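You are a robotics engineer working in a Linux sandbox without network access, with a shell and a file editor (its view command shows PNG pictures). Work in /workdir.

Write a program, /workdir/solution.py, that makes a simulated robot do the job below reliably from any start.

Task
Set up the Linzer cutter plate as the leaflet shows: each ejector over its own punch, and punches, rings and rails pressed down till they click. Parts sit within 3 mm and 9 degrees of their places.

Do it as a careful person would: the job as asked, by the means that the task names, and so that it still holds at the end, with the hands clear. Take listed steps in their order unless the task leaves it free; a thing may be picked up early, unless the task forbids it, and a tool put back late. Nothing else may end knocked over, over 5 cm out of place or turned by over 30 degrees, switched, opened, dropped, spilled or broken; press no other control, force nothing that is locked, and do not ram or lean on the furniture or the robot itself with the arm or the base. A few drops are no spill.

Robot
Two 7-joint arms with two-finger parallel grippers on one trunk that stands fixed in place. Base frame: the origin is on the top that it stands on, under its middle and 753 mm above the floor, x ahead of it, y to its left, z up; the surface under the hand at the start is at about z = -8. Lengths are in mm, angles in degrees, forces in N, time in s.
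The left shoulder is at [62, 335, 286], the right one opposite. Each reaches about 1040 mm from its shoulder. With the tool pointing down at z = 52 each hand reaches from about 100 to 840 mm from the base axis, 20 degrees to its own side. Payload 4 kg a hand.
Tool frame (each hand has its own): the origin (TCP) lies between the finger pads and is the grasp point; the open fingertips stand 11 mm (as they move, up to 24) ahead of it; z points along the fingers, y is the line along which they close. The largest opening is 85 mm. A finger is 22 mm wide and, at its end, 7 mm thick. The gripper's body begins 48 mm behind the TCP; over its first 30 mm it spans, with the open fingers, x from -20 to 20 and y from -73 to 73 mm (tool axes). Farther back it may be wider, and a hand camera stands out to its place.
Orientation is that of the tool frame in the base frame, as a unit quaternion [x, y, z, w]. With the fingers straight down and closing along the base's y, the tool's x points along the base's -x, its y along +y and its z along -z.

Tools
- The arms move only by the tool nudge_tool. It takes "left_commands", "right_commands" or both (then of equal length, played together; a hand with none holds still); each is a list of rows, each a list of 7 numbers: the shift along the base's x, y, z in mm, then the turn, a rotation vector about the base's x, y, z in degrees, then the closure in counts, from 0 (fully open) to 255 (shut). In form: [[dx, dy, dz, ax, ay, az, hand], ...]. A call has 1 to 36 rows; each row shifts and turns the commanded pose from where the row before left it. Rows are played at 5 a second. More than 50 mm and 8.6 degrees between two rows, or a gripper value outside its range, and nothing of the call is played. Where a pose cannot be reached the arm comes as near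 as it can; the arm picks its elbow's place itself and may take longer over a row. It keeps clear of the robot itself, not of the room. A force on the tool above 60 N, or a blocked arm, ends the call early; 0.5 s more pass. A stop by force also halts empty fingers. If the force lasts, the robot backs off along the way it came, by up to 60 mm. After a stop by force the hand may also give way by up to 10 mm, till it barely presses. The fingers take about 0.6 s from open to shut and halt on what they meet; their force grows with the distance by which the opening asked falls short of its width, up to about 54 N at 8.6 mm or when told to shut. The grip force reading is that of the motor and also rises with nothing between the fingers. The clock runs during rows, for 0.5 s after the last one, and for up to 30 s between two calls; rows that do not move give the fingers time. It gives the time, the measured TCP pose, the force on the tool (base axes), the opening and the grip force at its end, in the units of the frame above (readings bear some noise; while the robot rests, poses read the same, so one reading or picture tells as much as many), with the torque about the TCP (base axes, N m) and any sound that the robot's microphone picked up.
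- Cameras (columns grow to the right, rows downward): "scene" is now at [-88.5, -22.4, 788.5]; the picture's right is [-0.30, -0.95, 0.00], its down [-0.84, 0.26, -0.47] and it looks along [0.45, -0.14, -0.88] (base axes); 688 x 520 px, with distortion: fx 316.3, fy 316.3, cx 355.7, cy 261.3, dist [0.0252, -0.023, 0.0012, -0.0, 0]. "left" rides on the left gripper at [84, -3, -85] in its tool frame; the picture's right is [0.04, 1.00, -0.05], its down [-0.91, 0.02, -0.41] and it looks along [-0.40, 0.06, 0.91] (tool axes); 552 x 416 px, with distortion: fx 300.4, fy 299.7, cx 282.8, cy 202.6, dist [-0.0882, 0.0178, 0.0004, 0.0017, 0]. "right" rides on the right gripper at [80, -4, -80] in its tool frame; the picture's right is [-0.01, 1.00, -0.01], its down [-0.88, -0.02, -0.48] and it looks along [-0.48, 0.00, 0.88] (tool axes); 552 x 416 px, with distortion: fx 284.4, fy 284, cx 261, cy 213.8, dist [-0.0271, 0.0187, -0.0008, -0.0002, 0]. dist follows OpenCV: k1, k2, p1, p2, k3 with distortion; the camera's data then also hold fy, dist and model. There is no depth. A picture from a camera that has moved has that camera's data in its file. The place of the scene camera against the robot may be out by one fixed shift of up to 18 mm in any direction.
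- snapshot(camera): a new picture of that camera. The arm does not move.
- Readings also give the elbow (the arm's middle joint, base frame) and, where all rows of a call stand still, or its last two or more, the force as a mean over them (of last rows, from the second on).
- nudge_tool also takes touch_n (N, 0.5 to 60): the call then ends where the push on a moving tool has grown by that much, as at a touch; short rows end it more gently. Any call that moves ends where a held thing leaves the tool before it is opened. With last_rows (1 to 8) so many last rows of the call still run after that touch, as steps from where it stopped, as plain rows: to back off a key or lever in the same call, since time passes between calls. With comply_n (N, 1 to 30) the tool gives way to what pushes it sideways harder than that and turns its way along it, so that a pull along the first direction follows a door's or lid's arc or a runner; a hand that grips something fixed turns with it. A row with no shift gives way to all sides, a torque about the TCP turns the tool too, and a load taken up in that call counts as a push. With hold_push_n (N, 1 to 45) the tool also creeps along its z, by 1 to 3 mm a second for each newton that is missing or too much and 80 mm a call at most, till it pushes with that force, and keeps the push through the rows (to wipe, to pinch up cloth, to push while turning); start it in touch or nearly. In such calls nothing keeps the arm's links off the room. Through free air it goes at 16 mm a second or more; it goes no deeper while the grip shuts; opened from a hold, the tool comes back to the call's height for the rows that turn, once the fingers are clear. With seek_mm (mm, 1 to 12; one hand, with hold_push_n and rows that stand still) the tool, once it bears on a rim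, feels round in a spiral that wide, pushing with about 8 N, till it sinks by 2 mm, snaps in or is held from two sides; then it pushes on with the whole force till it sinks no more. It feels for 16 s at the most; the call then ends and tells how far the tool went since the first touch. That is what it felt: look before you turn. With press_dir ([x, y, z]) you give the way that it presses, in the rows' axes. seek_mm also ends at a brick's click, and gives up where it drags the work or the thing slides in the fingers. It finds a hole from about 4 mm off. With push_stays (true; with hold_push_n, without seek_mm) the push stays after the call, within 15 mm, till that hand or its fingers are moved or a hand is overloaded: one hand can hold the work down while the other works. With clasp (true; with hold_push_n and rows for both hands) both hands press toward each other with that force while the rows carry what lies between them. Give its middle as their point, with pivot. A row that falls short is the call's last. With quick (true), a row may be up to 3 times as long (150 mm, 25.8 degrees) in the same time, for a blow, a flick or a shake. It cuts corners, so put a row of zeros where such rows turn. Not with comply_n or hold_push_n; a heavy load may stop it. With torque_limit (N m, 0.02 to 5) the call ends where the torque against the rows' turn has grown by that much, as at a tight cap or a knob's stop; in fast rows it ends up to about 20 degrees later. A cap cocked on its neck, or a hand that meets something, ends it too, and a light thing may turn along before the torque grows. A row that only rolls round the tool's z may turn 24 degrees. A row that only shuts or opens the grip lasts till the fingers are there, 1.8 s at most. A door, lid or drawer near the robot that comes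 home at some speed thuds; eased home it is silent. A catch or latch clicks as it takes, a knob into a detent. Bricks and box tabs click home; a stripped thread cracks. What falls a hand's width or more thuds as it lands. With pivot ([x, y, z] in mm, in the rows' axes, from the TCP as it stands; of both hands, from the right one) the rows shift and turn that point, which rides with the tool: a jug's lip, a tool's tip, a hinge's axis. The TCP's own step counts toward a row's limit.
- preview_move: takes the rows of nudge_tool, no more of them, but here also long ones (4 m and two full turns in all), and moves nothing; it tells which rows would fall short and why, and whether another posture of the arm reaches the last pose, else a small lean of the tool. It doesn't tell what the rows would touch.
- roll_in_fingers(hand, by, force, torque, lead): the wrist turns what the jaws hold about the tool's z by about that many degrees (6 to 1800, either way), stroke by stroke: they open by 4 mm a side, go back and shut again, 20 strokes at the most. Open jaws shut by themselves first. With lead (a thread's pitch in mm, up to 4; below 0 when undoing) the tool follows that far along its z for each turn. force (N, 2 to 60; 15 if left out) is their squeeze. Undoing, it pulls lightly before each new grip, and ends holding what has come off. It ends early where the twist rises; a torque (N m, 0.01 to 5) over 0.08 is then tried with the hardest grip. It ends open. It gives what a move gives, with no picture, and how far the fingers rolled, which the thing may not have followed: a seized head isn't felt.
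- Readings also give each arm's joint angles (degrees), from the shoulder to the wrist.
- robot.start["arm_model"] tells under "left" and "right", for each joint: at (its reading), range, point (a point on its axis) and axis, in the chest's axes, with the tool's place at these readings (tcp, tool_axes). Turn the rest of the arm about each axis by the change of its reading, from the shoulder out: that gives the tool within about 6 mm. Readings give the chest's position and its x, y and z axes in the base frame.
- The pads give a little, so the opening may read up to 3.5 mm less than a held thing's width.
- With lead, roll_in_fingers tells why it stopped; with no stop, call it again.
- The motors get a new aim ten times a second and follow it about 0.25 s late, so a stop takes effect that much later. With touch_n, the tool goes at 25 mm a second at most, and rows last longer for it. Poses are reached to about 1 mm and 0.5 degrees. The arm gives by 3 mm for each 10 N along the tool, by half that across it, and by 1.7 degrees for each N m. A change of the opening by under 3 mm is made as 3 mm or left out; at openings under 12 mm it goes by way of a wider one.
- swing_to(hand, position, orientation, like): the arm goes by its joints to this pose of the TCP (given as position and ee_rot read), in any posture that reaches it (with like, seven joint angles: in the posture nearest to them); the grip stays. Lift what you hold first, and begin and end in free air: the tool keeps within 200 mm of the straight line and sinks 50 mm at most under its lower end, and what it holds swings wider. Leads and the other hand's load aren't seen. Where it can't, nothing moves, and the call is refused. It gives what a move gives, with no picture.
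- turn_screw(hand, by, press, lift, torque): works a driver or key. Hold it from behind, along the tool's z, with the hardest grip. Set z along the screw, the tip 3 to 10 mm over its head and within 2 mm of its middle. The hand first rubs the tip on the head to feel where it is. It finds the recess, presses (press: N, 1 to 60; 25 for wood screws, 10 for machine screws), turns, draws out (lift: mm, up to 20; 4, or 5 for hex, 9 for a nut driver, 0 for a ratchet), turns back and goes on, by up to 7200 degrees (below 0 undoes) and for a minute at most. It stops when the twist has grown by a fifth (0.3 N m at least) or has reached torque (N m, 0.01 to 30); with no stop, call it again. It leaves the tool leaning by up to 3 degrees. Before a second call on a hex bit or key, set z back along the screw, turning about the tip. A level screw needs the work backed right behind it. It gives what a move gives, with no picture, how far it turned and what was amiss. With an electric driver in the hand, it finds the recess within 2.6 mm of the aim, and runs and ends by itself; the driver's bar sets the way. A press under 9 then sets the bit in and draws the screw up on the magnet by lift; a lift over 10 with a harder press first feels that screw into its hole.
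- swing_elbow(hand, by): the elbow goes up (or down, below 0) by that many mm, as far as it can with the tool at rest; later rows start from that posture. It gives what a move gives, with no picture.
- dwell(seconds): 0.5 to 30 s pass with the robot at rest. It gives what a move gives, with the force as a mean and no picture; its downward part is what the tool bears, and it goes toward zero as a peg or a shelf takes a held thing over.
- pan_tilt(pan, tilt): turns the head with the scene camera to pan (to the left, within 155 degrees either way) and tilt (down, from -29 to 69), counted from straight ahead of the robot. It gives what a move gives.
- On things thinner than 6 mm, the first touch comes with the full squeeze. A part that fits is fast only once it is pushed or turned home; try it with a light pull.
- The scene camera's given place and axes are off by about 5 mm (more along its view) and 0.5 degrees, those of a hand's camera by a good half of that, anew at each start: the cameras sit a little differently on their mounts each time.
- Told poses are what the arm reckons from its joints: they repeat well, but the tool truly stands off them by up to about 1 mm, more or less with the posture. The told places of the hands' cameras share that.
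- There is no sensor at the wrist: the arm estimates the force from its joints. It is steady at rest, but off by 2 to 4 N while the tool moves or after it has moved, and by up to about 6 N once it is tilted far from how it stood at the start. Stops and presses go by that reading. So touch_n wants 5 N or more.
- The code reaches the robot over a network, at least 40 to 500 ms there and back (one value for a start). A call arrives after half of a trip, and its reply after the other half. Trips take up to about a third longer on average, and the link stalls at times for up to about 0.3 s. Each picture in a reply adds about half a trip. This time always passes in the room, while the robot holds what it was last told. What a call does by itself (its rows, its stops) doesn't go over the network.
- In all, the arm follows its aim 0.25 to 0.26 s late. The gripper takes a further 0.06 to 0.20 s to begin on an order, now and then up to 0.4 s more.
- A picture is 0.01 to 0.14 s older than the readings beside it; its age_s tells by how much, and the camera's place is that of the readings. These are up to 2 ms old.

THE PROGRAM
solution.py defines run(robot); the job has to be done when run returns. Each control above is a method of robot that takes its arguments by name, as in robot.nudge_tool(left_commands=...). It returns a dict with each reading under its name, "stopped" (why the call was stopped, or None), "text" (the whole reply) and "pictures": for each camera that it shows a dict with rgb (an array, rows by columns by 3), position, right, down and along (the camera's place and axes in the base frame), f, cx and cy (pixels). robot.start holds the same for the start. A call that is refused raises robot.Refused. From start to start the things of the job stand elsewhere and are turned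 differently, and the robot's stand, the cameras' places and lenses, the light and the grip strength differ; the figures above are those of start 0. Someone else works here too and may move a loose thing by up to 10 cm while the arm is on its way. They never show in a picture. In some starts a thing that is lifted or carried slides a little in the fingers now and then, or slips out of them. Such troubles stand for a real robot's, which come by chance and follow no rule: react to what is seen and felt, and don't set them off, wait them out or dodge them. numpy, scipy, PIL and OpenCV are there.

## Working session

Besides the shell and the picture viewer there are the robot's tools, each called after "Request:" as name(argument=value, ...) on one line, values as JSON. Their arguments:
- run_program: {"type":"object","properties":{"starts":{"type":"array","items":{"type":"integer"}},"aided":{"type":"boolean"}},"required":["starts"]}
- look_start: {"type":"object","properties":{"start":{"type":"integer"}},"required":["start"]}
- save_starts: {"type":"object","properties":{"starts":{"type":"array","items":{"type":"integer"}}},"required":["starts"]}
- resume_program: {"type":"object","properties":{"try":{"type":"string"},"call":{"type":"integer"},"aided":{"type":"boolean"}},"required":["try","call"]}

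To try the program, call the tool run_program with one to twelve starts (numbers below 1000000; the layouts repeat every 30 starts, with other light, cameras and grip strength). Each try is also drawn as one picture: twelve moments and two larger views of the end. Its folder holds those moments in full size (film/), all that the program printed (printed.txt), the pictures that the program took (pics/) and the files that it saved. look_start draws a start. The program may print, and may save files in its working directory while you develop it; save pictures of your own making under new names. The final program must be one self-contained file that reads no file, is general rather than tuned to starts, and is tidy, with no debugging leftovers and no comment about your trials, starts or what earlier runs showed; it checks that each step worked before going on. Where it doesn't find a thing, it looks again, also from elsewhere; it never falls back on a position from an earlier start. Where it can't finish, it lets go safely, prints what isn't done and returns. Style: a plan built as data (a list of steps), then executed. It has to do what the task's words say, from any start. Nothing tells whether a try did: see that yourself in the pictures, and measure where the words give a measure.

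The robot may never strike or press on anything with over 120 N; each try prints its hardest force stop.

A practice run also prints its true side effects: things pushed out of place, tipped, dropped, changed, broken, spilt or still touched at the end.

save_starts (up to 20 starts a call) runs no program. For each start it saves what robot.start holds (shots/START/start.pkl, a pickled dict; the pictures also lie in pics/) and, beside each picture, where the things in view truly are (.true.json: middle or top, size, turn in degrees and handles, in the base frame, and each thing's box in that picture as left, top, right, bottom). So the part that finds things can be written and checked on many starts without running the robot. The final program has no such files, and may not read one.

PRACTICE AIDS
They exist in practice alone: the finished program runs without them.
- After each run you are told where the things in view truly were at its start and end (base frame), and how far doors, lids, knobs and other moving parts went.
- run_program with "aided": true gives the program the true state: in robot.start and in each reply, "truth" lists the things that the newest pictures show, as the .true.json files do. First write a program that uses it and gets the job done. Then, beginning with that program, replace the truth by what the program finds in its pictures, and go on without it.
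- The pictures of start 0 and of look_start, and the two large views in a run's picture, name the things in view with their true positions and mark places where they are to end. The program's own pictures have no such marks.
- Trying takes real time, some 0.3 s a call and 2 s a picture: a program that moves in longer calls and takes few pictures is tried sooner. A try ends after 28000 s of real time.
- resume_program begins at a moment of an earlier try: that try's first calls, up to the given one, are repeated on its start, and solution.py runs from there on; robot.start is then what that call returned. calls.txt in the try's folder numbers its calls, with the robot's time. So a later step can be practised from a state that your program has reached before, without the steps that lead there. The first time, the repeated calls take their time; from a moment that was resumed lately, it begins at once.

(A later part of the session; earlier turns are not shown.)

```bash
cd /workdir && cat src/k_fit.py src/m_run.py
```

```text
# --------------------------------------------------------------------------- handling

class Fitter(Planner):
    """Takes the parts and fits them to the plate."""

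    mended = 0  # pops heard that have been made good

    def approach(self, part, seat, tried):
        """Looks closely at the part and brings an open hand to stand off it. Gives the grip, and notes it as tried."""
        shunned = list(tried)
        try:
            grip = self.choose_grip(part, seat, shunned=shunned)
            arm, bearing = grip.arm, heading(grip.tool[:3, 0])
            tried.append(grip)
        except Trouble:
            arm, bearing = self.nearest_arm(part.middle), 0.0
        _LOG["tag"] = "inspect"  # DEV
        views = self.inspect(arm, part, bearing + 50 * part.mishaps)
        if not views:
            raise Lost(f"the {part.name} is not where it was")
        grip = self.choose_grip(part, seat, arm, shunned)
        tried[:] = [*shunned, grip]
        hold = inverse(grip.tool) @ part.pose
        self.travel(grip.arm, grip.tool @ pose(-STANDOFF * Z))
        _LOG["tag"] = "standoff"  # DEV
        view = grip.arm.look().without(self.things([part, *self.boards]), [self.plate])
        if grip.arm is arm:
            part.pose = refit(part, [*views, view], (2, 2, 2, 3, 3, 4), (3, 2, 1.5))
        at = refit(part, [view], (2, 2, 0.2, 0.3, 0.3, 0.5), (6, 4, 2, 1.5))
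        match = Match(part.shape, [view], at)
        log("standoff", round(match.share, 2), round(match.length), match.middle - part.middle, match.middle)  # DEV
        keep(what="standoff", name=part.name, pose=at, count=1)  # DEV
        if match.share < 0.33 or norm(match.middle - part.middle) > 5:
            raise Lost(f"the {part.name} has moved")
        part.pose = at
        return grip._replace(tool=at @ inverse(hold))

    def take(self, part, grip):
        arm = grip.arm
        arm.set_gap(grip.opening)
        arm.settle(grip.tool @ pose(-30 * Z), 0.6)
        arm.move(arm.aim @ pose(30 * Z), stride=5, touch_n=12)
        if arm.miss(grip.tool)[0] > 3.5:
            raise Trouble(f"the fingers met something on their way to the {part.name}")
        self.close_on(arm, part, grip.width)
        arm.shift(32 * Z, stride=8)

    def close_on(self, arm, part, width):
        arm.set_gap(0)
        log("closed", part.name, arm.gap, "expected", round(width, 1), "F", arm.reading("force"), arm.reading("finger_force"))  # DEV
        if not 0.5 * min(width, 24) < arm.gap < width + 4:
            raise Trouble(f"the fingers did not close on the {part.name}")
        hold = inverse(arm.tool) @ part.pose
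        sides = apply(hold, part.shape.corners)[:, 1]
        arm.held, arm.hold = part, shifted(hold, -Y * (sides.min() + sides.max()) / 2)
        arm.first_hold = arm.hold

    def check_hold(self, arm):
        """Measures how the part sits between the fingers. Gives the picture, with the part ruled out."""
        _LOG["tag"] = "hold"  # DEV
        part, view = arm.held, arm.look()
        pad = Z * (fingertip(arm.gap) - PAD_DEPTH)

        def match(start, spreads, reaches):
            def place(values):
                return view.tool @ varied(part.shape, start, values)
            return Match(part.detail, [view], place(adjust(lambda v: [(part.detail, view, place(v))], spreads, reaches)))

        def likelihood(candidate):
            """The farther the part would have turned in the fingers, the better it has to fit."""
            twists = [turn_vector((inverse(view.tool) @ candidate.pose @ inverse(hold))[:3, :3])
                      for hold in (arm.hold, arm.first_hold)]
            return candidate.share - min(min(0.01 * abs(y), 0.2) + min(0.004 * np.hypot(x, z), 0.1) for x, y, z in twists)

        best = match(arm.hold, (0.6, 0.4, 0.4, 1, 2, 2), (5, 3, 2, 1.5))
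        slid = [shifted(turned(arm.hold, turn(Y * tip), pad), [x, 0, z])
                for x, z, tip in grid((-4, 0, 4), (0, 4, 8), (-16, -8, 0, 8, 16))] + [arm.first_hold]
        if part.kind == "punch":
            slid += [arm.hold @ pose(rotation=turn(Z * roll)) for roll in range(-60, 61, 12)]
        others = [match(start, (2, 0.6, 2, 2, 6, 5), (6, 4, 2, 1.5)) for start in slid]
        other = max([best] + [one for one in others if one.length > 0.7 * best.length], key=likelihood)
        for m in best, other: log("hold", part.name, round(m.share, 2), round(m.evidence), apply(inverse(view.tool), m.middle) - apply(arm.hold, part.shape.middle), turn_vector((inverse(view.tool) @ m.pose)[:3, :3] @ arm.hold[:3, :3].T), "gap", arm.gap)  # DEV
        if likelihood(other) > likelihood(best) + 0.06:
            best = other
        keep(what="hold", name=part.name, pose=best.pose, prior=arm.hold, count=1)  # DEV
        arm.hold = inverse(view.tool) @ best.pose
        if part.kind == "punch":
            # One picture hardly tells how far off so small a part is. It may sink in the fingers, but not rise.
            moved, sight = apply(arm.hold @ inverse(arm.first_hold), pad) - pad, pad - apply(inverse(view.tool), view.eye)
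            arm.hold = shifted(arm.hold, -sight * min(moved[2] / sight[2], (moved[0] - 1.0) / sight[0]))
            log("  so", apply(arm.hold @ inverse(arm.first_hold), pad) - pad)  # DEV
        return view.without([best])

    def let_go(self, arm, spare, back):
        if arm.held:
            arm.unload()
        arm.set_gap(min(85.0, arm.gap + spare + 1))
        arm.move(arm.aim @ pose(-back * Z), stride=10)

    def put_down(self, arm, goal):
        part = arm.held
        self.travel(arm, shifted(goal, 36 * Z) @ inverse(arm.hold))
        self.check_hold(arm)
        at = turned(arm.load.pose, turn_onto(arm.load.pose[:3, 2], goal[:3, 2]), arm.load.middle)
        level, lowest = (apply(p, part.shape.corners)[:, 2].min() for p in (goal, at))
        tool = shifted(at, Z * (level - lowest)) @ inverse(arm.hold)
        arm.move(shifted(tool, 33 * Z), stride=10)
        if not arm.shift(-27 * Z, stride=5, touch_n=9):
            arm.shift(-6.7 * Z, stride=2, touch_n=7)
        if arm.tool[2, 3] > tool[2, 3] + 7:
            self.clutter.append(Thing("something", part.shape, goal))
            raise Trouble(f"something lies where the {part.name} was to go")
        self.let_go(arm, 12, STANDOFF)
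        arm.set_gap(85)

    def hand_over(self, giver):
        """Passes a rail that is held by its top and underside to the other hand, which takes it by its sides."""
        taker, rail = self.other(giver), giver.held
        station = inverse(giver.hold)[0, 3]
        station = 0.0 if abs(station) > 62 else station - 68 * np.sign(station)
        best = np.inf, None, None
        for x, y, swing, end, top, sign in grid((330, 400), (0, -120, 120), (0, -30, 30), *[(1, -1)] * 3):
            frame = turn(Z * swing)
            ahead = frame @ unit([0, -giver.outward, -1])
            along = frame @ X * end
            giving = pose(rotation=np.transpose([along, np.cross(ahead, along), ahead]))
            giving = shifted(giving, [x, y, self.floor + 110] - apply(giving @ giver.hold, rail.shape.middle))
            grip = pose(rail.shape.middle + station * X, np.transpose([-sign * top * X, sign * Y, -top * Z]))
            grip = grip @ pose(Z * (GRIP_INSET["rail"] - rail.shape.middle[2] - fingertip(18) + PAD_DEPTH))
            taking = giving @ giver.hold @ grip
            if taking[2, 2] < 0 and min(self.hand_clearance(giver, giving),
                                        self.hand_clearance(taker, taking @ pose(-STANDOFF * Z))) > 25:
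                cost = sum(self.best_posture(arm, tool, arm.posture)[1] for arm, tool in ((giver, giving), (taker, taking)))
                best = min(best, (cost + abs(y - rail.middle[1]) / 300, giving, grip), key=lambda entry: entry[0])
        cost, giving, grip = best
        if giving is None:
            raise Trouble("the hands have no place to meet")
        log("handover", round(cost, 1), giving[:3, 3])  # DEV
        self.travel(giver, giving)
        self.check_hold(giver)
        rail.pose = giver.load.pose
        taker.set_gap(50)
        self.travel(taker, rail.pose @ grip @ pose(-130 * Z), alone=False)
        taker.move(rail.pose @ grip @ pose(-30 * Z), stride=20)
        taker.move(rail.pose @ grip, stride=5, touch_n=12)
        if taker.miss(rail.pose @ grip)[0] > 3.5:
            raise Trouble("the second hand did not get to the rail")
        if grip[2, 2] > 0:
            rail.pose = rail.pose @ rail.flip
        self.close_on(taker, rail, 18 * self.scale)
        self.let_go(giver, 22, 110)

    def line_up(self, arm, seat):
        """Brings the held part right over its seat. Gives the tool's pose with the part home."""
        part = arm.held
        lookout = shifted(seat, [0, -seat[1, 3], self.scale * TALL + (26 if part.kind == "rail" else 10)])
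        for _ in range(2):
            self.travel(arm, self.plate.pose @ lookout @ inverse(arm.hold))
            if self.check_plate([self.check_hold(arm)]):
                break
            self.find_plate_again(arm)
        home = self.plate.pose @ seat @ inverse(arm.hold)
        above = shifted(home, Z * (lookout - seat)[2, 3])
        if max(arm.miss(above)) > 5:
            self.travel(arm, above)
        arm.settle(shifted(home, Z * (part.entry + 3)))
        return home

    def insert(self, arm, seat):
        """Lowers the held part into its seat, a pose on the plate. Tells whether it went in."""
        part, home = arm.held, self.line_up(arm, seat)
        clicks = arm.clicks
        def state(what): log(what, "off", arm.tool[:3, 3] - home[:3, 3], turn_vector(arm.tool[:3, :3] @ home[:3, :3].T), "F", arm.reading("force"), "gap", arm.gap, "click", arm.clicks)  # DEV
        state("above")  # DEV
        arm.shift(-Z * (part.entry + 3), stride=2, touch_n=7)
        state("lowered")  # DEV
        if arm.tool[2, 3] > home[2, 3] + part.proud:
            arm.seek()
            state("sought")  # DEV
        if part.kind == "punch":
            self.check_hold(arm)
        tipped = angle_between(arm.load.pose[:3, 2], Z) > 10
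        if (tipped or arm.tool[2, 3] > home[2, 3] + part.proud) and arm.clicks == clicks:
            log("NOT IN", tipped)  # DEV
            arm.shift(Z * (part.entry + 6), stride=4)
            return False
        return True

    def check_placed(self, arm, part, seat):
        """Looks whether the part that was just let go stands in its seat."""
        arm.set_gap(85)
        _LOG["tag"] = "verify"  # DEV
        views = [arm.look()]
        for swing in (100, -100, None):
            self.check_plate(views)
            clear = [view.without(self.things([part, self.plate, *self.boards])) for view in views]
            at = fit(part.shape, clear, shifted(self.plate.pose @ seat, Z), (1, 1, 1, 1, 1, 3), (4, 3, 2, 1.5))
            error, share = inverse(self.plate.pose @ seat) @ at, Match(part.shape, clear, at).share
            log("seated?", part.name, round(share, 2), error[:3, 3], turn_vector(error[:3, :3]), "click", arm.clicks, self.hollowness(part, views, at) if part.kind == "punch" else "")  # DEV
            keep(what="verify", name=part.name, pose=at, count=1)  # DEV
            if share > 0.5 and norm(error[:2, 3]) < 2.5 and error[2, 3] < part.proud and norm(turn_vector(error[:3, :3])) < 8:
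                part.pose = self.plate.pose @ seat
                return
            if swing:
                views.append(self.watch(arm, part.middle, 210, heading(views[0].tool[:3, 0]) + swing, 30))
        raise Lost(f"the {part.name} does not stand in its seat")

    def press_on(self, arm, part, station=0.0):
        """Presses on the part's top with the fingertips. Tells whether that took the whole force and no click came."""
        gap = 46.6 * self.scale - 8.5 if part.kind == "ring" else 0.0
        tool = self.pressing_pose(arm, part, apply(part.pose, [station * self.scale, 0, part.shape.height]), gap)
        arm.set_gap(gap)
        self.travel(arm, shifted(tool, 16 * Z))
        arm.settle(shifted(tool, 9 * Z), 0.5)
        arm.shift(-10 * Z, stride=2.5, touch_n=7)
        log("touched", part.name, arm.tool[:3, 3] - tool[:3, 3], arm.reading("force"))  # DEV
        in_vain = arm.tool[2, 3] < tool[2, 3] + part.proud + 1.5 and arm.press(min(53, 46 + part.mishaps))
        arm.shift(Z * (tool[2, 3] + 22 - arm.aim[2, 3]), stride=6)
        return in_vain

    def press_home(self, arm, part):
        """Presses the part till it clicks, and presses back in whatever has been heard to pop out."""
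        fast = sorted((other for other in self.parts if other.seated and other.kind != "ejector"),
                      key=lambda other: norm(other.middle - part.middle))
        stations = {"ejector": [], "rail": [0, -PIN_X, PIN_X]}.get(part.kind, [0])

        def all_fast():
            return sum(hand.clicks - hand.pops for hand in self.arms) >= len(fast) + bool(stations)

        for other in [part, *fast]:
            for station in stations if other is part else [0] * (sum(hand.pops for hand in self.arms) > self.mended):
                for _ in range(3):
                    if all_fast() or self.press_on(arm, other, station):
                        break
        if not all_fast():
            raise Slack(f"the {part.name} does not click there")
        self.mended = sum(hand.pops for hand in self.arms)

    def advance(self, part, seat, tried):
        """Takes the part once, and brings it a stage nearer to its seat."""
        grip = self.approach(part, seat, tried)
        arm, goal = grip.arm, grip.goal
        self.take(part, grip)
        if grip.purpose == "hand over":
            self.hand_over(arm)
            arm = self.other(arm)
            goal = self.best_goal(arm, part, arm.hold, arm.gap + 10, self.seats(part, seat), arm.posture)[1]
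        if grip.purpose not in ("seat", "hand over"):
            self.put_down(arm, goal)
            part.moves += 1
        elif goal is not None:
            seat = min((seat @ symmetry for symmetry in part.symmetries), key=lambda s: norm((self.plate.pose @ s - goal)[:3, 0]))
            if not any(self.insert(arm, seat) for _ in range(3)):
                raise Trouble(f"the {part.name} does not go in")
            self.let_go(arm, 8, STANDOFF)
            self.check_placed(arm, part, seat)
            self.press_home(arm, part)
            part.seated = True
        tried.clear()

    def lay_aside(self, arm):
        """Puts the held part on a free place; if that keeps failing, lowers it where it is."""
        part = arm.held
        for _ in range(3):
            arm.shift(Z * max(5.0, self.floor + 90 - arm.aim[2, 3]), stride=8)
            try:
                return self.put_down(arm, self.resting_place(arm))
            except Trouble:
                if not arm.held:
                    raise
        arm.shift(Z * (self.floor - arm.aim[2, 3]), stride=5, touch_n=8)
        self.let_go(arm, 10, 60)
        raise Lost(f"the {part.name} had to be put down where it was")

    def free_hands(self):
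        """Puts down what is still held, and takes the hands back and opens them."""
        for arm in sorted(self.arms, key=lambda hand: hand.held is not None):
            if arm.held and not self.other(arm).held:
                self.lay_aside(arm)
            elif arm.closure:
                self.let_go(arm, 10, 60)
                arm.set_gap(85)

    def easiest(self, name, seat):
        """Of the loose parts of this name, the one that is easiest to take."""
        def cost(part):
            try:
                return np.inf if part.pose is None else self.choose_grip(part, seat).cost + 10 * part.mishaps
            except Trouble:
                return 1000.0

        loose = [part for part in self.parts if part.name == name and not part.seated]
        return min(loose, key=cost) if len(loose) > 1 else loose[0]

    def fit_part(self, name, seats):
        """Fits a part of this name into the first of the seats that is free and takes it. Tells whether it did."""
        fitted = [inverse(self.plate.pose) @ part.pose for part in self.parts if part.name == name and part.seated]
        seats = [seat for seat in seats if all(norm((seat - taken)[:3, 3]) > 10 for taken in fitted)]
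        part, tried, lost = self.easiest(name, seats[0]), [], False
        for _ in range(16):
            try:
                self.free_hands()
                if lost or part.pose is None:
                    self.search_again(part, None if part.pose is None else part.middle)
                    lost = False
                self.advance(part, seats[0], tried)
            except (Trouble, self.robot.Refused) as trouble:
                log("TROUBLE", trouble)  # DEV
                print(f"Trying again: {trouble}.")
                part.mishaps += 1
                if isinstance(trouble, Slack):
                    seats.append(seats.pop(0))
                elif isinstance(trouble, Lost):
                    lost = True
                elif part.mishaps % 3 == 0 and part.pose is not None:
                    self.doubted.append(part.middle)
                    lost = True
            if part.seated:
                return True
        return False

    def withdraw(self):
        """Leaves both hands empty and clear of the work."""
        for arm in self.arms * 2:
            try:
                self.free_hands()
                self.park(arm)
            except (Trouble, self.robot.Refused) as trouble:
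                print(f"While taking the hands away: {trouble}.")

# --------------------------------------------------------------------------- the job

Step = namedtuple("Step", "part place seats")


def make_plan(pockets, scale):
    """The leaflet's steps in their order: each part, and the seats (poses on the plate) that may take it."""
    bosses = dict(zip(pockets, (-PITCH, 0, PITCH)))
    steps = ([(f"{name} punch", "in its pocket", [(x, 0, DECK)]) for name, x in bosses.items()]
             + [(f"{name} ejector", "over its punch", [(x, 0, DECK + BOSS)]) for name, x in bosses.items()]
             + [("ring", "round an ejector", [(x, 0, DECK) for x in bosses.values()])] * 3
             + [("rail", "on a pair of pins", [(0, PIN_Y, DECK), (0, -PIN_Y, DECK)])] * 2)
    return [Step(part, place, [pose(seat) for seat in scale * np.array(seats)]) for part, place, seats in steps]


def run(robot):
    robot = dev_wrap(robot)  # DEV
    return dev_run(dev_resume(robot) or Fitter(robot))  # DEV
    fitter = Fitter(robot)
    for _ in range(3):
        try:
            fitter.survey()
            break
        except (Trouble, robot.Refused) as trouble:
            print(f"Looking again: {trouble}.")
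    else:
        print("Nothing is done: the plate and its parts were not found.")
        return
    plan = make_plan(fitter.pockets, fitter.scale)
    while plan and fitter.fit_part(plan[0].part, plan[0].seats):
        plan.pop(0)
    fitter.withdraw()
    for step in plan:
        print(f"Not done: {step.part} {step.place}.")
    if not plan:
        print("The cutter plate is set up.")
```

```bash
cd /workdir && cat src/h_world.py src/i_scout.py | head -c 29500
```

```text
# --------------------------------------------------------------------------- free space

class Space:
    """What stands on the table, and moves that keep clear of it."""

    def __init__(self, robot):
        self.robot = robot
        readings = dict(robot.start)
        self.arms = [Arm(robot, side, readings) for side in ("left", "right")]
        self.floor, self.scale = -5.0, 1.0
        self.plate = self.leaflet = None
        self.boards, self.parts, self.clutter, self.doubted = [], [], [], []
        self.berths, self.parked = {}, {}
        post = slab(110, 110, 330, 50)
        mast = Shape([(circle(75, 12), 0, 850, False, False)], 50)
        self.posts = [Thing("arm's foot", post, pose(arm.linkage.shoulder * [1, 1, 0] - 20 * Z)) for arm in self.arms]
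        self.posts.append(Thing("mast", mast, pose(-20 * Z)))

    def things(self, but=()):
        everything = [self.plate, self.leaflet, *self.boards, *self.parts, *self.posts]
        but = [*but, *(arm.held for arm in self.arms)]
        return [thing for thing in everything if thing not in but and thing and thing.pose is not None]

    def other(self, arm):
        return self.arms[arm is self.arms[0]]

    def clearance(self, points, but=(), enough=40.0):
        """The least distance from the points to any thing, the table, or the walls behind and left of it."""
        least = min(enough, points[:, 2].min() - self.floor)
        low, high = points.min(0), points.max(0)
        for thing in self.things(but) + self.clutter:
            if norm(np.clip(thing.middle, low, high) - thing.middle) < thing.shape.radius + enough:
                local = apply(inverse(thing.pose), points)
                least = min(least, thing.shape.distance(local).min())
        if self.leaflet:
            right = self.leaflet.pose[:3, 0]
            offsets = points - self.leaflet.middle
            to_wall = max(662, 55 + (self.leaflet.middle - self.arms[0].linkage.shoulder) @ right)
            least = min(least, to_wall + (offsets @ right).min(), 90 - (offsets @ np.cross(Z, right)).max())
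        return least

    def hand_clearance(self, arm, tool, gap=None, but=()):
        points = gripper_skin(round(arm.gap if gap is None else gap))
        if arm.held and gap is None:
            points = np.vstack([points, apply(arm.hold, arm.held.sketch.points)])
        return self.clearance(apply(tool, points), but)

    def limb_clearance(self, arm, postures, but):
        return self.clearance(arm.linkage.spine(np.atleast_2d(postures)).reshape(-1, 3), but, 70) - 48

    def limbs_clear(self, arm, postures):
        """Whether the arm keeps off the room and the other arm on its way through these postures."""
        other, postures = self.other(arm), np.vstack([arm.posture, postures])
        apart = arm.linkage.apart(postures, other.linkage.spine(other.posture[None], True)[0])
        return (apart.min() > min(140, apart[0] - 8, apart[-1] - 8) and self.limb_clearance(arm, postures, self.posts)
                > min(8.0, self.limb_clearance(arm, postures[[0, -1]], self.posts) - 4))

    def best_posture(self, arm, goal, near=None, margin=8):
        """The most comfortable posture for the goal and its cost, or (None, inf)."""
        postures = arm.linkage.postures(goal)
        if len(postures):
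            costs = arm.linkage.strain(postures)
            if near is not None:
                costs += abs(postures - near).max(1) / 90 + 4 * (postures[:, 5] * near[5] < -300)
            if self.other(arm) in self.parked:
                costs += np.maximum(0, 215 - arm.linkage.apart(postures, self.parked[self.other(arm)])) ** 2 / 300
            for k in np.argsort(costs):
                if self.limb_clearance(arm, postures[k], self.posts[:2]) > margin:
                    return postures[k], costs[k]
        return None, np.inf

    def reach(self, arm, first, last, near=None):
        """The best posture for the first pose, and the cost of going on straight from there to the last."""
        posture, cost = self.best_posture(arm, first, near, 15)
        if posture is not None:
            for bent in arm.linkage.follow(posture[None], last):
                if self.limb_clearance(arm, bent, self.posts[:2]) > 10:
                    return posture, cost + max(0, 12 - arm.linkage.room(bent).min()) ** 2 / 8
        return None, np.inf

    def route(self, arm, goal, posture):
        """The lowest clear way: straight up, across, and straight down. Gives the poses and postures across."""
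        start = arm.tool
        margin = min(14.0, self.hand_clearance(arm, start) + 6, self.hand_clearance(arm, goal) + 6)
        for rise, bulge in sorted(grid((0, 25, 50, 85, 130, 190), (0, 60, -60, 130, -130)), key=lambda way: abs(way).sum()):
            level = min(start[2, 3], goal[2, 3]) + rise
            (up, first), (over, last) = (arm.linkage.raised(q, end, max(level - end[2, 3], rise / 3))
                                         for q, end in ((arm.posture, start), (posture, goal)))
            sweep = arm.linkage.sweep(first, last, bulge)
            path = arm.linkage.tools(sweep)
            path[0], path[-1] = up, over
            needed = margin
            if rise + abs(bulge) > 100:
                needed = max(5.0, min(margin, self.hand_clearance(arm, up) - 3, self.hand_clearance(arm, over) - 3))
            if self.limbs_clear(arm, sweep) and all(self.hand_clearance(arm, tool) > needed for tool in path):
                return path, sweep
            if rise in (50, 190) and not bulge: _LOG[rise] = ("limbs", self.limbs_clear(arm, sweep), round(self.limb_clearance(arm, sweep, self.posts)), "margin", round(needed), [round(self.hand_clearance(arm, tool)) for tool in path[::3]])  # DEV
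        log("blocked", arm.side, start[:3, 3].round(), goal[:3, 3].round(), arm.posture.round(), posture.round(), _LOG[50], _LOG[190])  # DEV
        raise Blocked(f"the {arm.side} hand has no clear way")

    def park(self, arm):
        """Takes the hand up and as far out to its own side as there is room, unless it is there."""
        if arm not in self.berths:
            for bearing in np.arange(70, -31, -10) * arm.outward:
                spot = arm.linkage.shoulder[:2] + polar(360, bearing)
                self.berths[arm] = pose([*spot, self.floor + 220], turn(Z * (bearing + 180)) @ DOWN)
                if self.hand_clearance(arm, self.berths[arm], 85) > 35:
                    break
        if arm.miss(self.berths[arm])[0] > 60:
            self.travel(arm, self.berths[arm], alone=False)
        self.parked[arm] = arm.linkage.spine(arm.posture[None], True)[0]

    def travel(self, arm, goal, alone=True):
        """Takes the hand through free air to the goal; the other hand first makes way if it is to be alone.

        Where there is no direct way, the arm draws in, and if need be turns its wrist over there.
        """
        if alone:
            self.park(self.other(arm))
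        posture, _ = self.best_posture(arm, goal, arm.posture)
        if posture is None:
            raise Trouble(f"the {arm.side} hand cannot reach there")
        for roll, bend, twist in (arm.posture[4:], posture[4:]):
            try:
                return self.go(arm, goal, posture)
            except Blocked:
                log("detour")  # DEV
                for lean in (12, -5, -20):
                    drawn_in = np.array([30 * arm.outward, lean, 0, 107 - lean / 3, roll, np.copysign(60, bend), twist])
                    stop = arm.linkage.tools(drawn_in[None])[0]
                    if self.hand_clearance(arm, stop) > 30:
                        break
                self.go(arm, stop, drawn_in)
        return self.go(arm, goal, posture)

    def go(self, arm, goal, posture):
        """Leads the tool along its route if the arm then ends in about that posture; else drives the joints."""
        arm.aim = arm.tool
        path, sweep = self.route(arm, goal, posture)
        led = arm.linkage.trace(arm.posture, path + [goal])
        if (led is not None and led[-1, 5] * posture[5] > -300 and self.limbs_clear(arm, led)
                and np.diff(arm.linkage.strain(np.array([posture, led[-1]]))) < 3 and arm.can_follow(path + [goal])):
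            stopped = arm.move(*path, goal)
            log("travel", arm.side, goal[:3, 3], len(path), posture.round(), (arm.posture - posture).round(), abs(arm.posture - led[-1]).max().round())  # DEV
        else:
            log("travel by joints", arm.side, goal[:3, 3], len(path), arm.posture.round(), posture.round(), None if led is None else (led[-1].round(), self.limbs_clear(arm, led)))  # DEV
            stopped = arm.move(path[0])
            for k in np.linspace(0, len(path) - 1, len(path) // 10 + 2).astype(int)[1:]:
                stopped = stopped or arm.swing(path[k], sweep[k])
            stopped = stopped or arm.move(goal)
        if stopped or arm.miss(goal)[0] > 5 or arm.miss(goal)[1] > 2.5:
            arm.aim = arm.tool
            raise Trouble(f"the {arm.side} hand did not get there")


# --------------------------------------------------------------------------- finding things

BEVEL = 0.7  # rounded edges make a slab look this much lower than it is
LIKELY, SURE = 1.72, 2.05  # the merit of a match that is worth a close look, and of one that is worth a grip
HOLLOW = 0.075  # unevenness of shading between that of a flat end face and that of a hollow one


def strongest(matches):
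    return max(matches, key=lambda match: match.evidence)


def stretched(at, percent):
    return at @ np.diag([*(1 + np.ones(3) * percent / 100), 1])


class Scout(Space):
    """Finds the things on the table in the cameras' pictures."""

    def watch(self, arm, target, distance, bearing, slant):
        """Takes a picture of the target from a comfortable viewpoint near the one asked for."""
        options = grid([0, 20, -20, 45, -45, 80, -80, 120, -120, 180], [0, 15, -15, 30], [0, 40, 90])
        least, viewpoint = 70.0, None
        for cost, (swing, lean, back) in sorted(zip(abs(options) @ [0.2, 0.3, 0.16], options.tolist())):
            if cost + 5 > least:
                break
            goal = arm.looking_at(target, distance + back, bearing + swing, slant + lean)
            if self.hand_clearance(arm, goal) > 15:
                cost += self.best_posture(arm, goal)[1]
                if cost < least:
                    least, viewpoint = cost, goal
        if viewpoint is None:
            raise Trouble(f"the {arm.side} camera cannot get a view of the place")
        self.travel(arm, viewpoint)
        return arm.look().without([arm.load] if arm.held else [])

    def search_plate(self, views, centres, reach, step, scales, turns):
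        """The best match of the plate, and its scale."""
        shapes, found, matches = [plate_shape(scale, spacing=12) for scale in scales], [], []
        for centre in centres:
            guesses = [(shape, pose([*centre, self.floor], turn(Z * a))) for shape in shapes for a in turns]
            found += scan(guesses, views, reach, step)[:3]
        for _, shape, at in sorted(found, key=lambda entry: -entry[0])[:6]:
            values = adjust(lambda v: with_views(shape, views, stretched(varied(shape, at, v), v[6])),
                            [10, 10, 0.1, 0.01, 0.01, 5, 3], [4, 3, 2, 1.5])
            scale = shape.height / DECK * (1 + values[6] / 100)
            matches.append(Match(plate_shape(scale), views, varied(shape, at, values)))
        return strongest(matches)

    def find_plate_and_leaflet(self):
        for pan in (0, 25, -25, None):
            view = View(self.robot.snapshot(camera="scene")["pictures"]["scene"], np.eye(4))
            match = self.search_plate([view], grid([370], range(-450, 451, 300)), 160, 5,
                                      (0.93, 1.0, 1.07), range(-180, 0, 5))
            if match.share > 0.65:
                break
            if pan is None:
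                raise Trouble("the plate is nowhere to be seen")
            self.robot.pan_tilt(pan=pan, tilt=62)
        self.plate, self.scale = Thing("plate", match.shape, match.pose), match.shape.height / DECK
        self.find_leaflet(view)

    def find_leaflet(self, view):
        """Finds the leaflet by its foot, where wood gives way to white paper behind the plate."""
        blue = np.log(cv2.GaussianBlur(view.rgb[..., 2].astype(np.float32), (0, 0), 0.7) + 10)
        band = grid(range(-200, 201, 10), [-8, -4, 4, 8], [0])
        feet = [self.plate.pose @ pose([x, y, 0], turn(Z * a))
                for x, y, a in grid(range(-100, 101, 20), range(80, 260, 3), range(-24, 25, 2))]
        tones = lookup(blue, view.project(np.array([apply(foot, band) for foot in feet]))).reshape(len(feet), -1, 4)
        steps = np.clip(tones[..., 2:].min(2) - tones[..., :2].max(2), 0, 0.5).sum(1)
        self.leaflet = Thing("leaflet", slab(470, 360, 6), feet[steps.argmax()] @ pose(rotation=turn(54 * X)) @ pose(170 * Y))

    def calibrate(self, arm, views):
        """Fits the hand camera's mount, the plate's pose and the kit's scale to pictures of plate and fingers."""
        shape, turns = self.plate.shape, heading(self.plate.pose[:3, 0]) + np.arange(-4, 5, 2)
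        start = self.search_plate(views, [self.plate.middle[:2]], 40, 4, [self.scale], turns).pose
        pads, tips = pad_model(views[0].gap)
        fingers = [(pads, view.unmasked(), view.tool @ tips) for view in views[::2]]

        def sightings(values, more):
            undo = inverse(pose(values[7:10], turn(values[10:])))
            seen = with_views(shape, views, stretched(varied(shape, start, values), values[6])) + more
            return [(body, view, view.pose @ undo @ inverse(view.pose) @ at) for body, view, at in seen]

        for more, reaches in (([], (12, 9, 6, 4, 3, 2)), (fingers, (4, 3, 2, 1.5, 1.5))):
            values = adjust(lambda v: sightings(v, more), [9, 9, 9, 0.01, 0.01, 3, 3, 4, 4, 4, 1, 1, 1], reaches)
            arm.mount[:] = arm.mount @ pose(values[7:10], turn(values[10:]))
            start, self.scale = varied(shape, start, values), self.scale * (1 + values[6] / 100)
            shape = plate_shape(self.scale)
            log("calib", arm.side, start[:3, 3], round(self.scale, 4), arm.mount[:3, 3], turn_vector(arm.mount[:3, :3]), round(Match(shape, views, start).share, 2))  # DEV
        if Match(shape, views, start).share < 0.5:
            raise Trouble(f"the {arm.side} camera does not show the plate where it should be")
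        self.leaflet.pose = start @ inverse(self.plate.pose) @ self.leaflet.pose
        self.plate.shape, self.plate.pose, self.floor = shape, start, start[2, 3] + BEVEL

    def check_plate(self, views):
        """Refines the plate's pose from close pictures. Tells whether they show it there."""
        views = [view.without(self.things([self.plate, *self.boards])) for view in views]
        at = fit(self.plate.shape, views, self.plate.pose, (2, 2, 0.7, 0.01, 0.01, 0.7), (9, 6, 4, 2, 1.5))
        match = Match(self.plate.shape, views, at)
        log("plate", round(match.share, 2), round(match.length), match.middle - self.plate.middle, turn_vector(at[:3, :3] @ self.plate.pose[:3, :3].T)[2].round(2))  # DEV
        keep(what="plate", name="plate", pose=at, count=1)  # DEV
        if match.share > 0.6:
            self.move_plate(at)
        return match.share > 0.6

    def move_plate(self, at):
        for part in self.parts:
            if part.seated:
                part.pose = at @ inverse(self.plate.pose) @ part.pose
        self.plate.pose = at

    def find_plate_again(self, arm):
        before, home = self.plate.pose, heading(arm.linkage.shoulder - self.plate.middle)
        views = [self.watch(arm, self.plate.middle, 280, home + swing, 15) for swing in (130, 230)]
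        turns = heading(before[:3, 0]) + np.arange(-45, 46, 3)
        self.move_plate(self.search_plate(views, [before[:2, 3]], 130, 4, [self.scale], turns).pose)
        if not self.check_plate(views):
            self.move_plate(before)
            if not self.check_plate(views):
                raise Trouble("the plate is nowhere to be seen")

    def sweep_side(self, arm, slant):
        """Overlapping pictures of the table, from the plate out to the arm's own side."""
        targets = grid([335], self.plate.middle[1] + np.arange(40, 521, 120) * arm.outward, [self.floor])
        return [self.watch(arm, target, 310, 90 * arm.outward, slant) for target in targets]

    def look_round(self):
        """Photographs the table on either side of the plate, and calibrates both hand cameras on the way."""
        views, scales = [], []
        for arm in self.arms[::-1]:
            home = heading(arm.linkage.shoulder - self.plate.middle)
            own = [self.watch(arm, self.plate.middle, distance, home + swing * arm.outward, slant)
                   for distance, swing, slant in ((200, 130, 25), (260, 50, 15))]
            own += self.sweep_side(arm, 0)
            self.calibrate(arm, own)
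            views, scales = views + own, scales + [self.scale]
        self.scale = np.mean(scales)
        return views

    def find_board(self, views, side):
        def board(width, spacing=8.0):
            return slab(width, width, 0.047 * width, spacing)

        centre, matches = self.plate.pose @ pose([300 * side, -30, 0]), []
        shapes = [board(width, 14) for width in range(225, 300, 8)]
        guesses = [(shape, centre @ pose(rotation=turn(Z * a))) for shape in shapes for a in np.arange(-45, 45, 2.5)]
        for _, shape, at in scan(guesses, views, 130, 5)[:6]:
            values = adjust(lambda v: with_views(shape, views, stretched(varied(shape, at, v), v[6])),
                            [8, 8, 0.5, 0.01, 0.01, 3, 3], [6, 4, 3, 2, 1.5])
            width = np.ptp(shape.outline) * (1 + values[6] / 100)
            matches.append(Match(board(width), views, varied(shape, at, values)))
        best = strongest(matches)
        return [Thing("board", best.shape, shifted(best.pose, BEVEL * Z))] if best.share > 0.45 else []

    def check_boards(self, views):
        """Follows a board that has been moved, with the parts that lie on it."""
        views = [view.without(self.things(self.boards)) for view in views]
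        for board in self.boards:
            was = Match(board.shape, views, shifted(board.pose, -BEVEL * Z))
            if was.length > 600 and was.share < 0.45:
                guesses = [(board.shape, was.pose @ pose(rotation=turn(Z * a))) for a in range(-44, 45, 2)]
                best = strongest(Match(board.shape, views, fit(board.shape, views, at, (8, 8, 0.5, 0.01, 0.01, 3)))
                                 for _, _, at in scan(guesses, views, 112, 4)[:5])
                log("board", round(was.share, 2), round(best.share, 2), round(best.length), best.middle - was.middle)  # DEV
                if best.share > 0.55 and best.length > 600:
                    for part in self.parts:
                        if part.pose is not None and board.shape.distance(apply(inverse(board.pose), [part.middle]) * [1, 1, 0]) <= 0:
                            part.pose = best.pose @ inverse(was.pose) @ part.pose
                    board.pose = shifted(best.pose, BEVEL * Z)

    def resting_poses(self, part, spot, reach):
        """How the part might lie near the spot: on the table, on a board or leaning on a board's edge."""
        supports, on_table = [], True
        for board in (self.plate, *self.boards):
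            local = apply(inverse(board.pose), [*spot, 0])[:2]
            beyond, side = max(zip(abs(local) - board.shape.outline[0], (0, 1)))
            on_table &= beyond > -reach
            if beyond < reach:
                rises = (0, BOSS) if board is self.plate else (0,)
                supports += [(board.pose[2, 3] + board.shape.height + rise, np.eye(3)) for rise in rises]
            if -reach < beyond < reach + 15 and part.kind != "rail":
                hinge = np.cross(Z, board.pose[:3, side]) * np.sign(local[side])
                supports += [(self.floor, turn(hinge * lean)) for lean in (15, 28)]
        poses = []
        for level, lean in supports + [(self.floor, np.eye(3))] * int(on_table):
            for attitude in part.attitudes():
                at = pose(rotation=lean @ attitude) @ pose(-part.shape.middle)
                poses.append(shifted(at, [*spot, level - apply(at, part.shape.corners)[:, 2].min()]))
        return poses

    def best_match(self, part, views, spot, reach, step, *hints):
        """The part's best match within reach of the spot. The edges of the boards count for nothing."""
        views = [view for view in views if view.covers([*spot, self.floor + 20], part.shape.radius + reach)]
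        plain = [view.without([], self.boards) for view in views]
        guesses = [(part.sketch, at) for at in self.resting_poses(part, spot, reach)]
        starts = [*hints, *(at for _, _, at in scan(guesses, plain, reach, step)[:10])]
        if part.kind == "rail":
            starts += [at @ turned(np.eye(4), turn(X * roll), part.shape.middle)
                       for at in starts[:3] for roll in (-60, -40, -20, 20, 40, 60)]
        return strongest(Match(part.shape, plain, fit(part.shape, views, at)) for at in starts)

    def busy_map(self, views, centre, reaches):
        """A grid of spots on the table, and how busy the pictures are there, known things aside."""
        axes = [np.arange(c - r, c + r, 4.0) for c, r in zip(centre, reaches)]
        spots = grid(*axes, [self.floor + 20])
        total, count, flats = 0.0, 0.3, [self.plate, *self.boards]
        for view in views:
            seen = view.shows(view.project(spots)) & (norm(spots - view.eye) < 420)
            total, count = total + seen * view.without(self.things(), flats).busyness(spots), count + seen
        shape = [len(axis) for axis in axes]
        return spots[:, :2].reshape(*shape, 2), (total / count).reshape(shape)

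    def find_parts(self, parts, views, centre, reaches):
        """Looks for the parts within the given reaches (along x and y) of the centre; sets the poses of those found."""
        for kind in ("rail", "ejector", "ring", "punch"):
            wanted = [part for part in parts if part.kind == kind]
            if not wanted:
                continue
            if kind == "rail":
                tiles = [np.linspace(c - r + 75, c + r - 75, int(np.ceil(r / 75))) for c, r in zip(centre, reaches)]
                places, reach, step = grid(*tiles), 80, 4
            else:
                spots, busy = self.busy_map(views, centre, reaches)
                peaks = ndimage.gaussian_filter(busy, 2) - ndimage.percentile_filter(busy, 25, 25)
                tops = (peaks == ndimage.maximum_filter(peaks, 7)) & (peaks > 0.012)
                places, reach, step = spots[tops][np.argsort(-peaks[tops])][:12 if kind == "punch" else 20], 28, 2
            self.assign(wanted, views, list(places), reach, step)

    def credit(self, match):
        """The match's merit, less where a part has been sought in vain or other things are known to lie."""
        doubts = sum(norm(match.middle - place) < 35 for place in self.doubted)
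        doubts += any(thing.shape.distance(apply(inverse(thing.pose), [match.middle])) < 10 for thing in self.clutter)
        return match.merit - 0.3 * doubts

    def assign(self, wanted, views, places, reach, step):
        """Gives each part the best match among the places, the surest first."""
        matches, stale = {}, range(len(places))
        while wanted:
            clear = [view.without(self.things(self.boards), [self.plate]) for view in views]
            for part in {part.name: part for part in wanted}.values():
                for k in stale:
                    matches[part.name, k] = self.best_match(part, clear, places[k], reach, step)
            options = [(self.credit(match), match, part)
                       for part in wanted for (name, _), match in matches.items() if name == part.name]
            credit, match, part = max(options, key=lambda option: option[0], default=(0.0, None, None))
            if match: log("assign", part.name, match.middle.round(), round(match.share, 2), round(credit, 1), [(round(m.share, 2), round(c, 1)) for c, m, p in sorted([o for o in options if norm(o[1].middle - match.middle) > 20], key=lambda o: -o[0])[:len(wanted) == 1]])  # DEV
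            if credit < LIKELY:
                return
            part.pose, wanted = match.pose, [other for other in wanted if other is not part]
            stale = {k for (_, k), other in matches.items()
                     if part.shape.distance(apply(inverse(part.pose) @ other.pose, other.shape.points)).min() < 2}

    def survey(self):
        """Finds the plate, the boards and every part."""
        self.find_plate_and_leaflet()
        views = self.look_round()
        orders = {order: Match(plate_shape(self.scale, order), views, self.plate.pose) for order in permutations(FIGURES)}
        self.pockets = max(orders, key=lambda order: orders[order].evidence)
        self.plate.shape = orders[self.pockets].shape
        self.boards = self.find_board(views, -1) + self.find_board(views, 1)
        beyond = pose([335, self.plate.middle[1] - 780, self.floor])
        self.clutter = [Thing("unsurveyed table", slab(400, *size, 100), beyond) for size in ((500, 40), (445, 90))]
        self.parts = [Part(kind, name, self.scale) for kind, name in KIT]
        self.find_parts(self.parts, views, [335, self.plate.middle[1]], [240, 540])

    def hollowness(self, part, views, at):
        """How unevenly shaded the upper end face of a punch in this pose is; None if no picture shows it."""
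        face = widened(figure(part.figure), -1.5) * self.scale
        points = np.array([[*p, part.shape.height] for p in grid(*[np.arange(-15, 15, 0.5)] * 2)
                           if cv2.pointPolygonTest(face.astype(np.float32), p, False) > 0])
        spreads = []
        for view in views:
            pixels = view.project(apply(at, points))
            if 12 < angle_between(view.eye - at[:3, 3], at[:3, 2]) < 66 and view.shows(pixels).mean() > 0.9:
                tones = np.log(lookup(view.rgb.mean(2).astype(np.float32), pixels) + 10)
                trend = points @ np.linalg.lstsq(points, tones, rcond=None)[0]
                spreads.append(np.std(tones - trend))
        return np.mean(spreads) if spreads else None

    def tell_ends(self, part, views):
        """Turns the part's pose so that its z points to its top: for a punch, that is the hollow cutting end."""
        if part.kind == "punch":
            ends = [self.hollowness(part, views, at) for at in (part.pose, part.pose @ part.flip)]
            log("ends", part.name, round(part.tilt), ends)  # DEV
            top, bottom = (HOLLOW if end is None else end for end in ends)
            flipped = bottom > top
        else:
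            flipped = part.tilt > 90
        if flipped:
            part.pose = part.pose @ part.flip

    def inspect(self, arm, part, bearing):
        """Takes close pictures of the part and refines its pose. Gives the pictures, or None if it is gone."""
        target, distance, sides = part.middle, 160, [(bearing + 110, 30), (bearing - 70, 30)]
        if part.kind == "rail" or 50 < part.tilt < 130:
            across = np.cross(part.pose[:3, 0], Z) if part.kind == "rail" else part.pose[:3, 2]
            distance, slant = (200, 22) if part.kind == "rail" else (160, 42)
            sides = [(heading(way), slant) for way in sorted((across, -across), key=lambda w: w[:2] @ polar(1, bearing))]
        views = [self.watch(arm, target, distance, *side) for side in sides]
        others = self.things([part, *self.boards])
        views = [view.without(others, [self.plate]) for view in views]
        rivals = [other for other in self.parts if other.kind == part.kind and other.name != part.name and not other.seated]
        views = reconciled(views, self.best_match(part, views, target[:2], 14, 1.5, part.pose))
        matches = {one: self.best_match(one, views, target[:2], 14, 1.5, part.pose) for one in (part, *rivals)}
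        best = max(matches, key=lambda one: matches[one].merit + 0.1 * (one is part))
        log("inspect", part.name, arm.side, {one.name: (round(m.share, 2), round(m.merit, 2)) for one, m in matches.items()}, "moved", matches[best].middle - target, [round(Match(best.shape, [v], matches[best].pose).share, 2) for v in views])  # DEV
        keep(what="inspect", name=best.name, pose=matches[best].pose, count=2)  # DEV
        if matches[best].merit < max(LIKELY, SURE - 0.05 * part.mishaps):
            self.doubted.append(target)
            return None
        part.pose, best.pose = best.pose, matches[best].pose
        self.tell_ends(best, views)
        if best is not part:
            raise Trouble(f"what seemed the {part.name} is the {best.name}")
        return views

    def search_again(self, part, last_seen):
        """Looks for a part that is not where it was: first round that place, then all over the table."""
        part.pose = None
        if last_seen is not None:
            arm = self.nearest_arm(last_seen)
            centre = np.r_[last_seen[:2], self.floor]
            home = heading(arm.linkage.shoulder - centre)
            views = [self.watch(arm, centre, 270, home + swing, 18) for swing in (60, 180, 300)]
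            self.check_boards(views)
            self.find_parts([part], views, centre[:2], [150, 150])
        if part.pose is None:
```

```bash
cd /workdir && cat src/h_world.py src/i_scout.py | tail -c +29501; cat src/e_match.py
```

```text
            views = [view for arm in self.arms for view in self.sweep_side(arm, 15)]
            self.find_parts([part], views, [335, self.plate.middle[1]], [280, 600])
        if part.pose is None:
            self.doubted.clear()
            raise Trouble(f"the {part.name} is nowhere to be seen")

    def nearest_arm(self, point):
        return min(self.arms, key=lambda arm: abs(norm((point - arm.linkage.shoulder)[:2]) - 400))


# --------------------------------------------------------------------------- matching shapes to pictures

CHANCE = 0.35  # the belief in an edge below which it counts against a match


def belief(contrast):
    return contrast ** 2 / (contrast ** 2 + 6.0)


def nearest_edges(view, pixels, normals, reach):
    """Offset to the likeliest picture edge along each normal, and the belief in it."""
    offsets = np.arange(-np.ceil(reach) - 0.5, np.ceil(reach) + 1, 0.5)
    profile = view.contrast(pixels, normals, offsets)
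    left, mid, right = profile[:, :-2], profile[:, 1:-1], profile[:, 2:]
    merit = np.sqrt(mid) * belief(mid) * (mid >= left) * (mid > right) * np.exp(-(offsets[1:-1] / reach) ** 2)
    best = np.arange(len(pixels)), merit.argmax(1)
    bend = np.minimum(left[best] + right[best] - 2 * mid[best], -1e-6)
    offset = offsets[1:-1][best[1]] + np.clip(0.25 * (left[best] - right[best]) / bend, -0.25, 0.25)
    return offset, belief(mid[best]) * (merit[best] > 0)


def adjust(sightings, spreads, reaches):
    """Fits parameters so that the shapes' edges lie on the pictures' edges.

    sightings(parameters) lists (shape, view, pose); such a pose may stretch its shape.
    `spreads` are the parameters' expected errors, `reaches` the search widths in pixels, one a round.
    """
    spreads = np.asarray(spreads, float)
    values = np.zeros(len(spreads))
    for reach in reaches:
        rows, misses, weights = [], [], []
        variants = [sightings(values + step) for step in 0.01 * np.eye(len(values))]
        for k, (shape, view, at) in enumerate(sightings(values)):
            index, pixels, normals, lengths = view.edges(shape, at)
            if len(index):
                miss, trust = nearest_edges(view, pixels, normals, reach)
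                moved = np.array([apply(variant[k][2], shape.points[index]) for variant in variants])
                rows.append(((view.project(moved) - pixels) * normals).sum(-1).T * 100)
                misses.append(miss)
                weights.append(trust * np.minimum(lengths, 6) / 6)
        if not rows:
            break
        rows, misses, weights = np.vstack(rows), np.concatenate(misses), np.concatenate(weights)
        step = np.zeros(len(values))
        for _ in range(3):
            w = weights / (1 + ((misses - rows @ step) / (0.35 * reach)) ** 2)
            step = np.linalg.solve((rows.T * w) @ rows + np.diag(spreads ** -2),
                                   rows.T @ (w * misses) - values / spreads ** 2)
        values = values + step
    return values


def varied(shape, at, values):
    """The pose shifted by the first three values and turned about the shape's middle by the next three."""
    return shifted(turned(at, turn(values[3:6]), apply(at, shape.middle)), values[:3])


def fit(shape, views, start, spreads=(5, 5, 3, 8, 8, 15), reaches=(4, 3, 2, 1.5, 1.5)):
    values = adjust(lambda v: with_views(shape, views, varied(shape, start, v)), spreads, reaches)
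    return varied(shape, start, values)


def refit(part, views, spreads, reaches):
    """A resting part's pose, refined. If it stands nearly upright, it stands quite upright."""
    at, spreads = part.pose, np.array(spreads, float)
    if abs(part.tilt - 90) > 83:
        at = turned(at, turn_onto(at[:3, 2], Z * at[2, 2]), part.middle + Z * part.shape.height / 2)
        spreads[3:5] = 0.01
    return fit(part.shape, views, at, spreads, reaches)


def reconciled(views, match):
    """The pictures, their cameras shifted sideways by the little that makes them agree on the match."""
    def sightings(values):
        return [(match.shape, view, shifted(varied(match.shape, match.pose, values), view.told[:3, 0] * slip))
                for view, slip in zip(views, values[6:])]

    views = [copy(view) for view in views]
    for view, slip in zip(views, adjust(sightings, [5, 5, 3, 8, 8, 15] + [0.7] * len(views), (6, 4, 3, 2, 1.5))[6:]):
        view.told = view.told @ pose(-slip * X)
    return views


def with_views(shape, views, at):
    return [(shape, view, at) for view in views]


def support(view, pixels, normals):
    """How well the picture bears out each edge point, from 0 to 1."""
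    offset, trust = nearest_edges(view, pixels, normals, 1.5)
    return trust * np.exp(-(offset / 1.5) ** 2)


class Match(Thing):
    """How well the pictures bear out a pose.

    `share` is the part of its edges that they show, `end_share` that of the edges at its ends,
    and `evidence` the sum of what speaks for and against it.
    """

    def __init__(self, shape, views, at):
        super().__init__("match", shape, at)
        self.views, totals = views, np.zeros((2, 2))
        for view in views:
            index, pixels, normals, lengths = view.edges(shape, at)
            if len(index):
                lengths = lengths / overlap(pixels, normals, lengths)
                scores = np.array([lengths, lengths * support(view, pixels, normals)])
                totals += [scores.sum(1), scores @ shape.crosswise[index]]
        self.length, self.evidence = totals[0, 0], totals[0] @ [-CHANCE, 1]
        self.share, self.end_share = totals[:, 1] / (totals[:, 0] + 1)

    @cached_property
    def merit(self):
        """How surely the shape is there, on one scale for all shapes and places.

        It grows with how near and how often the place is seen, and falls where there are edges all round anyway.
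        """
        exposure, chances = 0.1, [[0.0]]
        for view in self.views:
            index, pixels, normals, _ = view.edges(self.shape, self.pose)
            if len(index):
                size, around = view.focal[0] / norm(view.eye - self.middle), view.without([self])
                exposure += size * len(index) / len(self.shape.visible(apply(inverse(self.pose), view.eye)))
                chances += [support(view, off, normals)[around.shows(off)] for off in pixels + circle(25 * size, 8)[:, None]]
        return 2 * (self.share - np.concatenate(chances).mean()) + self.end_share + 0.8 * np.log(exposure)


def overlap(pixels, normals, lengths):
    """How many model edges fall together at each of these edge points."""
    a, b = cKDTree(pixels).query_pairs(lengths.max() + 1, output_type="ndarray").T
    apart = pixels[a] - pixels[b]
    across, along = (apart * normals[a]).sum(1), (apart * normals[a, ::-1] * [1, -1]).sum(1)
    common = np.clip((lengths[a] + lengths[b]) / 2 - abs(along), 0, np.minimum(lengths[a], lengths[b]))
    common *= np.exp(-(across / 1.8) ** 2) * (normals[a] * normals[b]).sum(1) ** 8
    return 1 + (np.bincount(a, common, len(pixels)) + np.bincount(b, common, len(pixels))) / (lengths + 1e-6)


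def edge_maps(view, middle, half, step, directions=12):
    """Evidence for edges of each direction, on a level grid about the middle."""
    cells = np.arange(-half, half + 1) * step
    points = middle + grid(cells, cells, [0])
    pixels = view.project(points)
    shown = view.shows(pixels)
    maps = np.zeros((directions, len(points)), np.float32)
    if shown.any():
        rates = np.array([view.project(points[shown] + axis) - pixels[shown] for axis in (X, Y)])
        slack = 0.6 * step * np.median(norm(rates))
        offsets = np.linspace(-slack, slack, int(1.5 * slack) + 2)
        for k, way in enumerate(polar(1, np.arange(directions) * 180 / directions)):
            normals = unit(np.tensordot(way, rates, 1)[:, ::-1] * [1, -1])
            maps[k, shown] = belief(view.contrast(pixels[shown], normals, offsets).max(1)) - CHANCE
    return maps.reshape(directions, len(cells), len(cells))


def scan(guesses, views, reach, step):
    """Slides each guess (shape, pose) over the table. Gives (evidence, shape, pose) at its best place, best first."""
    middles = np.array([apply(at, shape.middle) for shape, at in guesses])
    middle, count = middles.mean(0), int(reach / step)
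    rim = int((1.5 * max(shape.radius for shape, _ in guesses) + norm(middles - middle).max()) / step)
    scores = np.zeros((len(guesses), 2 * count + 1, 2 * count + 1), np.float32)
    for view in views:
        maps, eye = edge_maps(view, middle, count + rim, step), view.eye
        if not maps.any():
            continue
        windows = np.lib.stride_tricks.sliding_window_view(maps, scores.shape[1:], axis=(1, 2))
        for score, (shape, at) in zip(scores, guesses):
            index = shape.visible((eye - at[:3, 3]) @ at[:3, :3])
            rays = apply(at, [shape.points[index], shape.points[index] + shape.along[index]]) - eye
            near, far = (eye - middle + rays * (middle[2] - eye[2]) / rays[..., 2:])[..., :2]
            bins = np.round(heading((far - near).T) * len(maps) / 180).astype(int) % len(maps)
            i, j = np.clip(np.round(near / step).astype(int) + rim, 0, 2 * rim).T
            score += np.tensordot(np.float32(norm(far - near) * shape.length[index]), windows[bins, i, j], 1)
    shifts = (np.array(np.unravel_index(scores.reshape(len(scores), -1).argmax(1), scores.shape[1:])).T - count) * step
    found = [(score.max(), shape, shifted(at, [*shift, 0])) for score, (shape, at), shift in zip(scores, guesses, shifts)]
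    return sorted(found, key=lambda entry: -entry[0])
```

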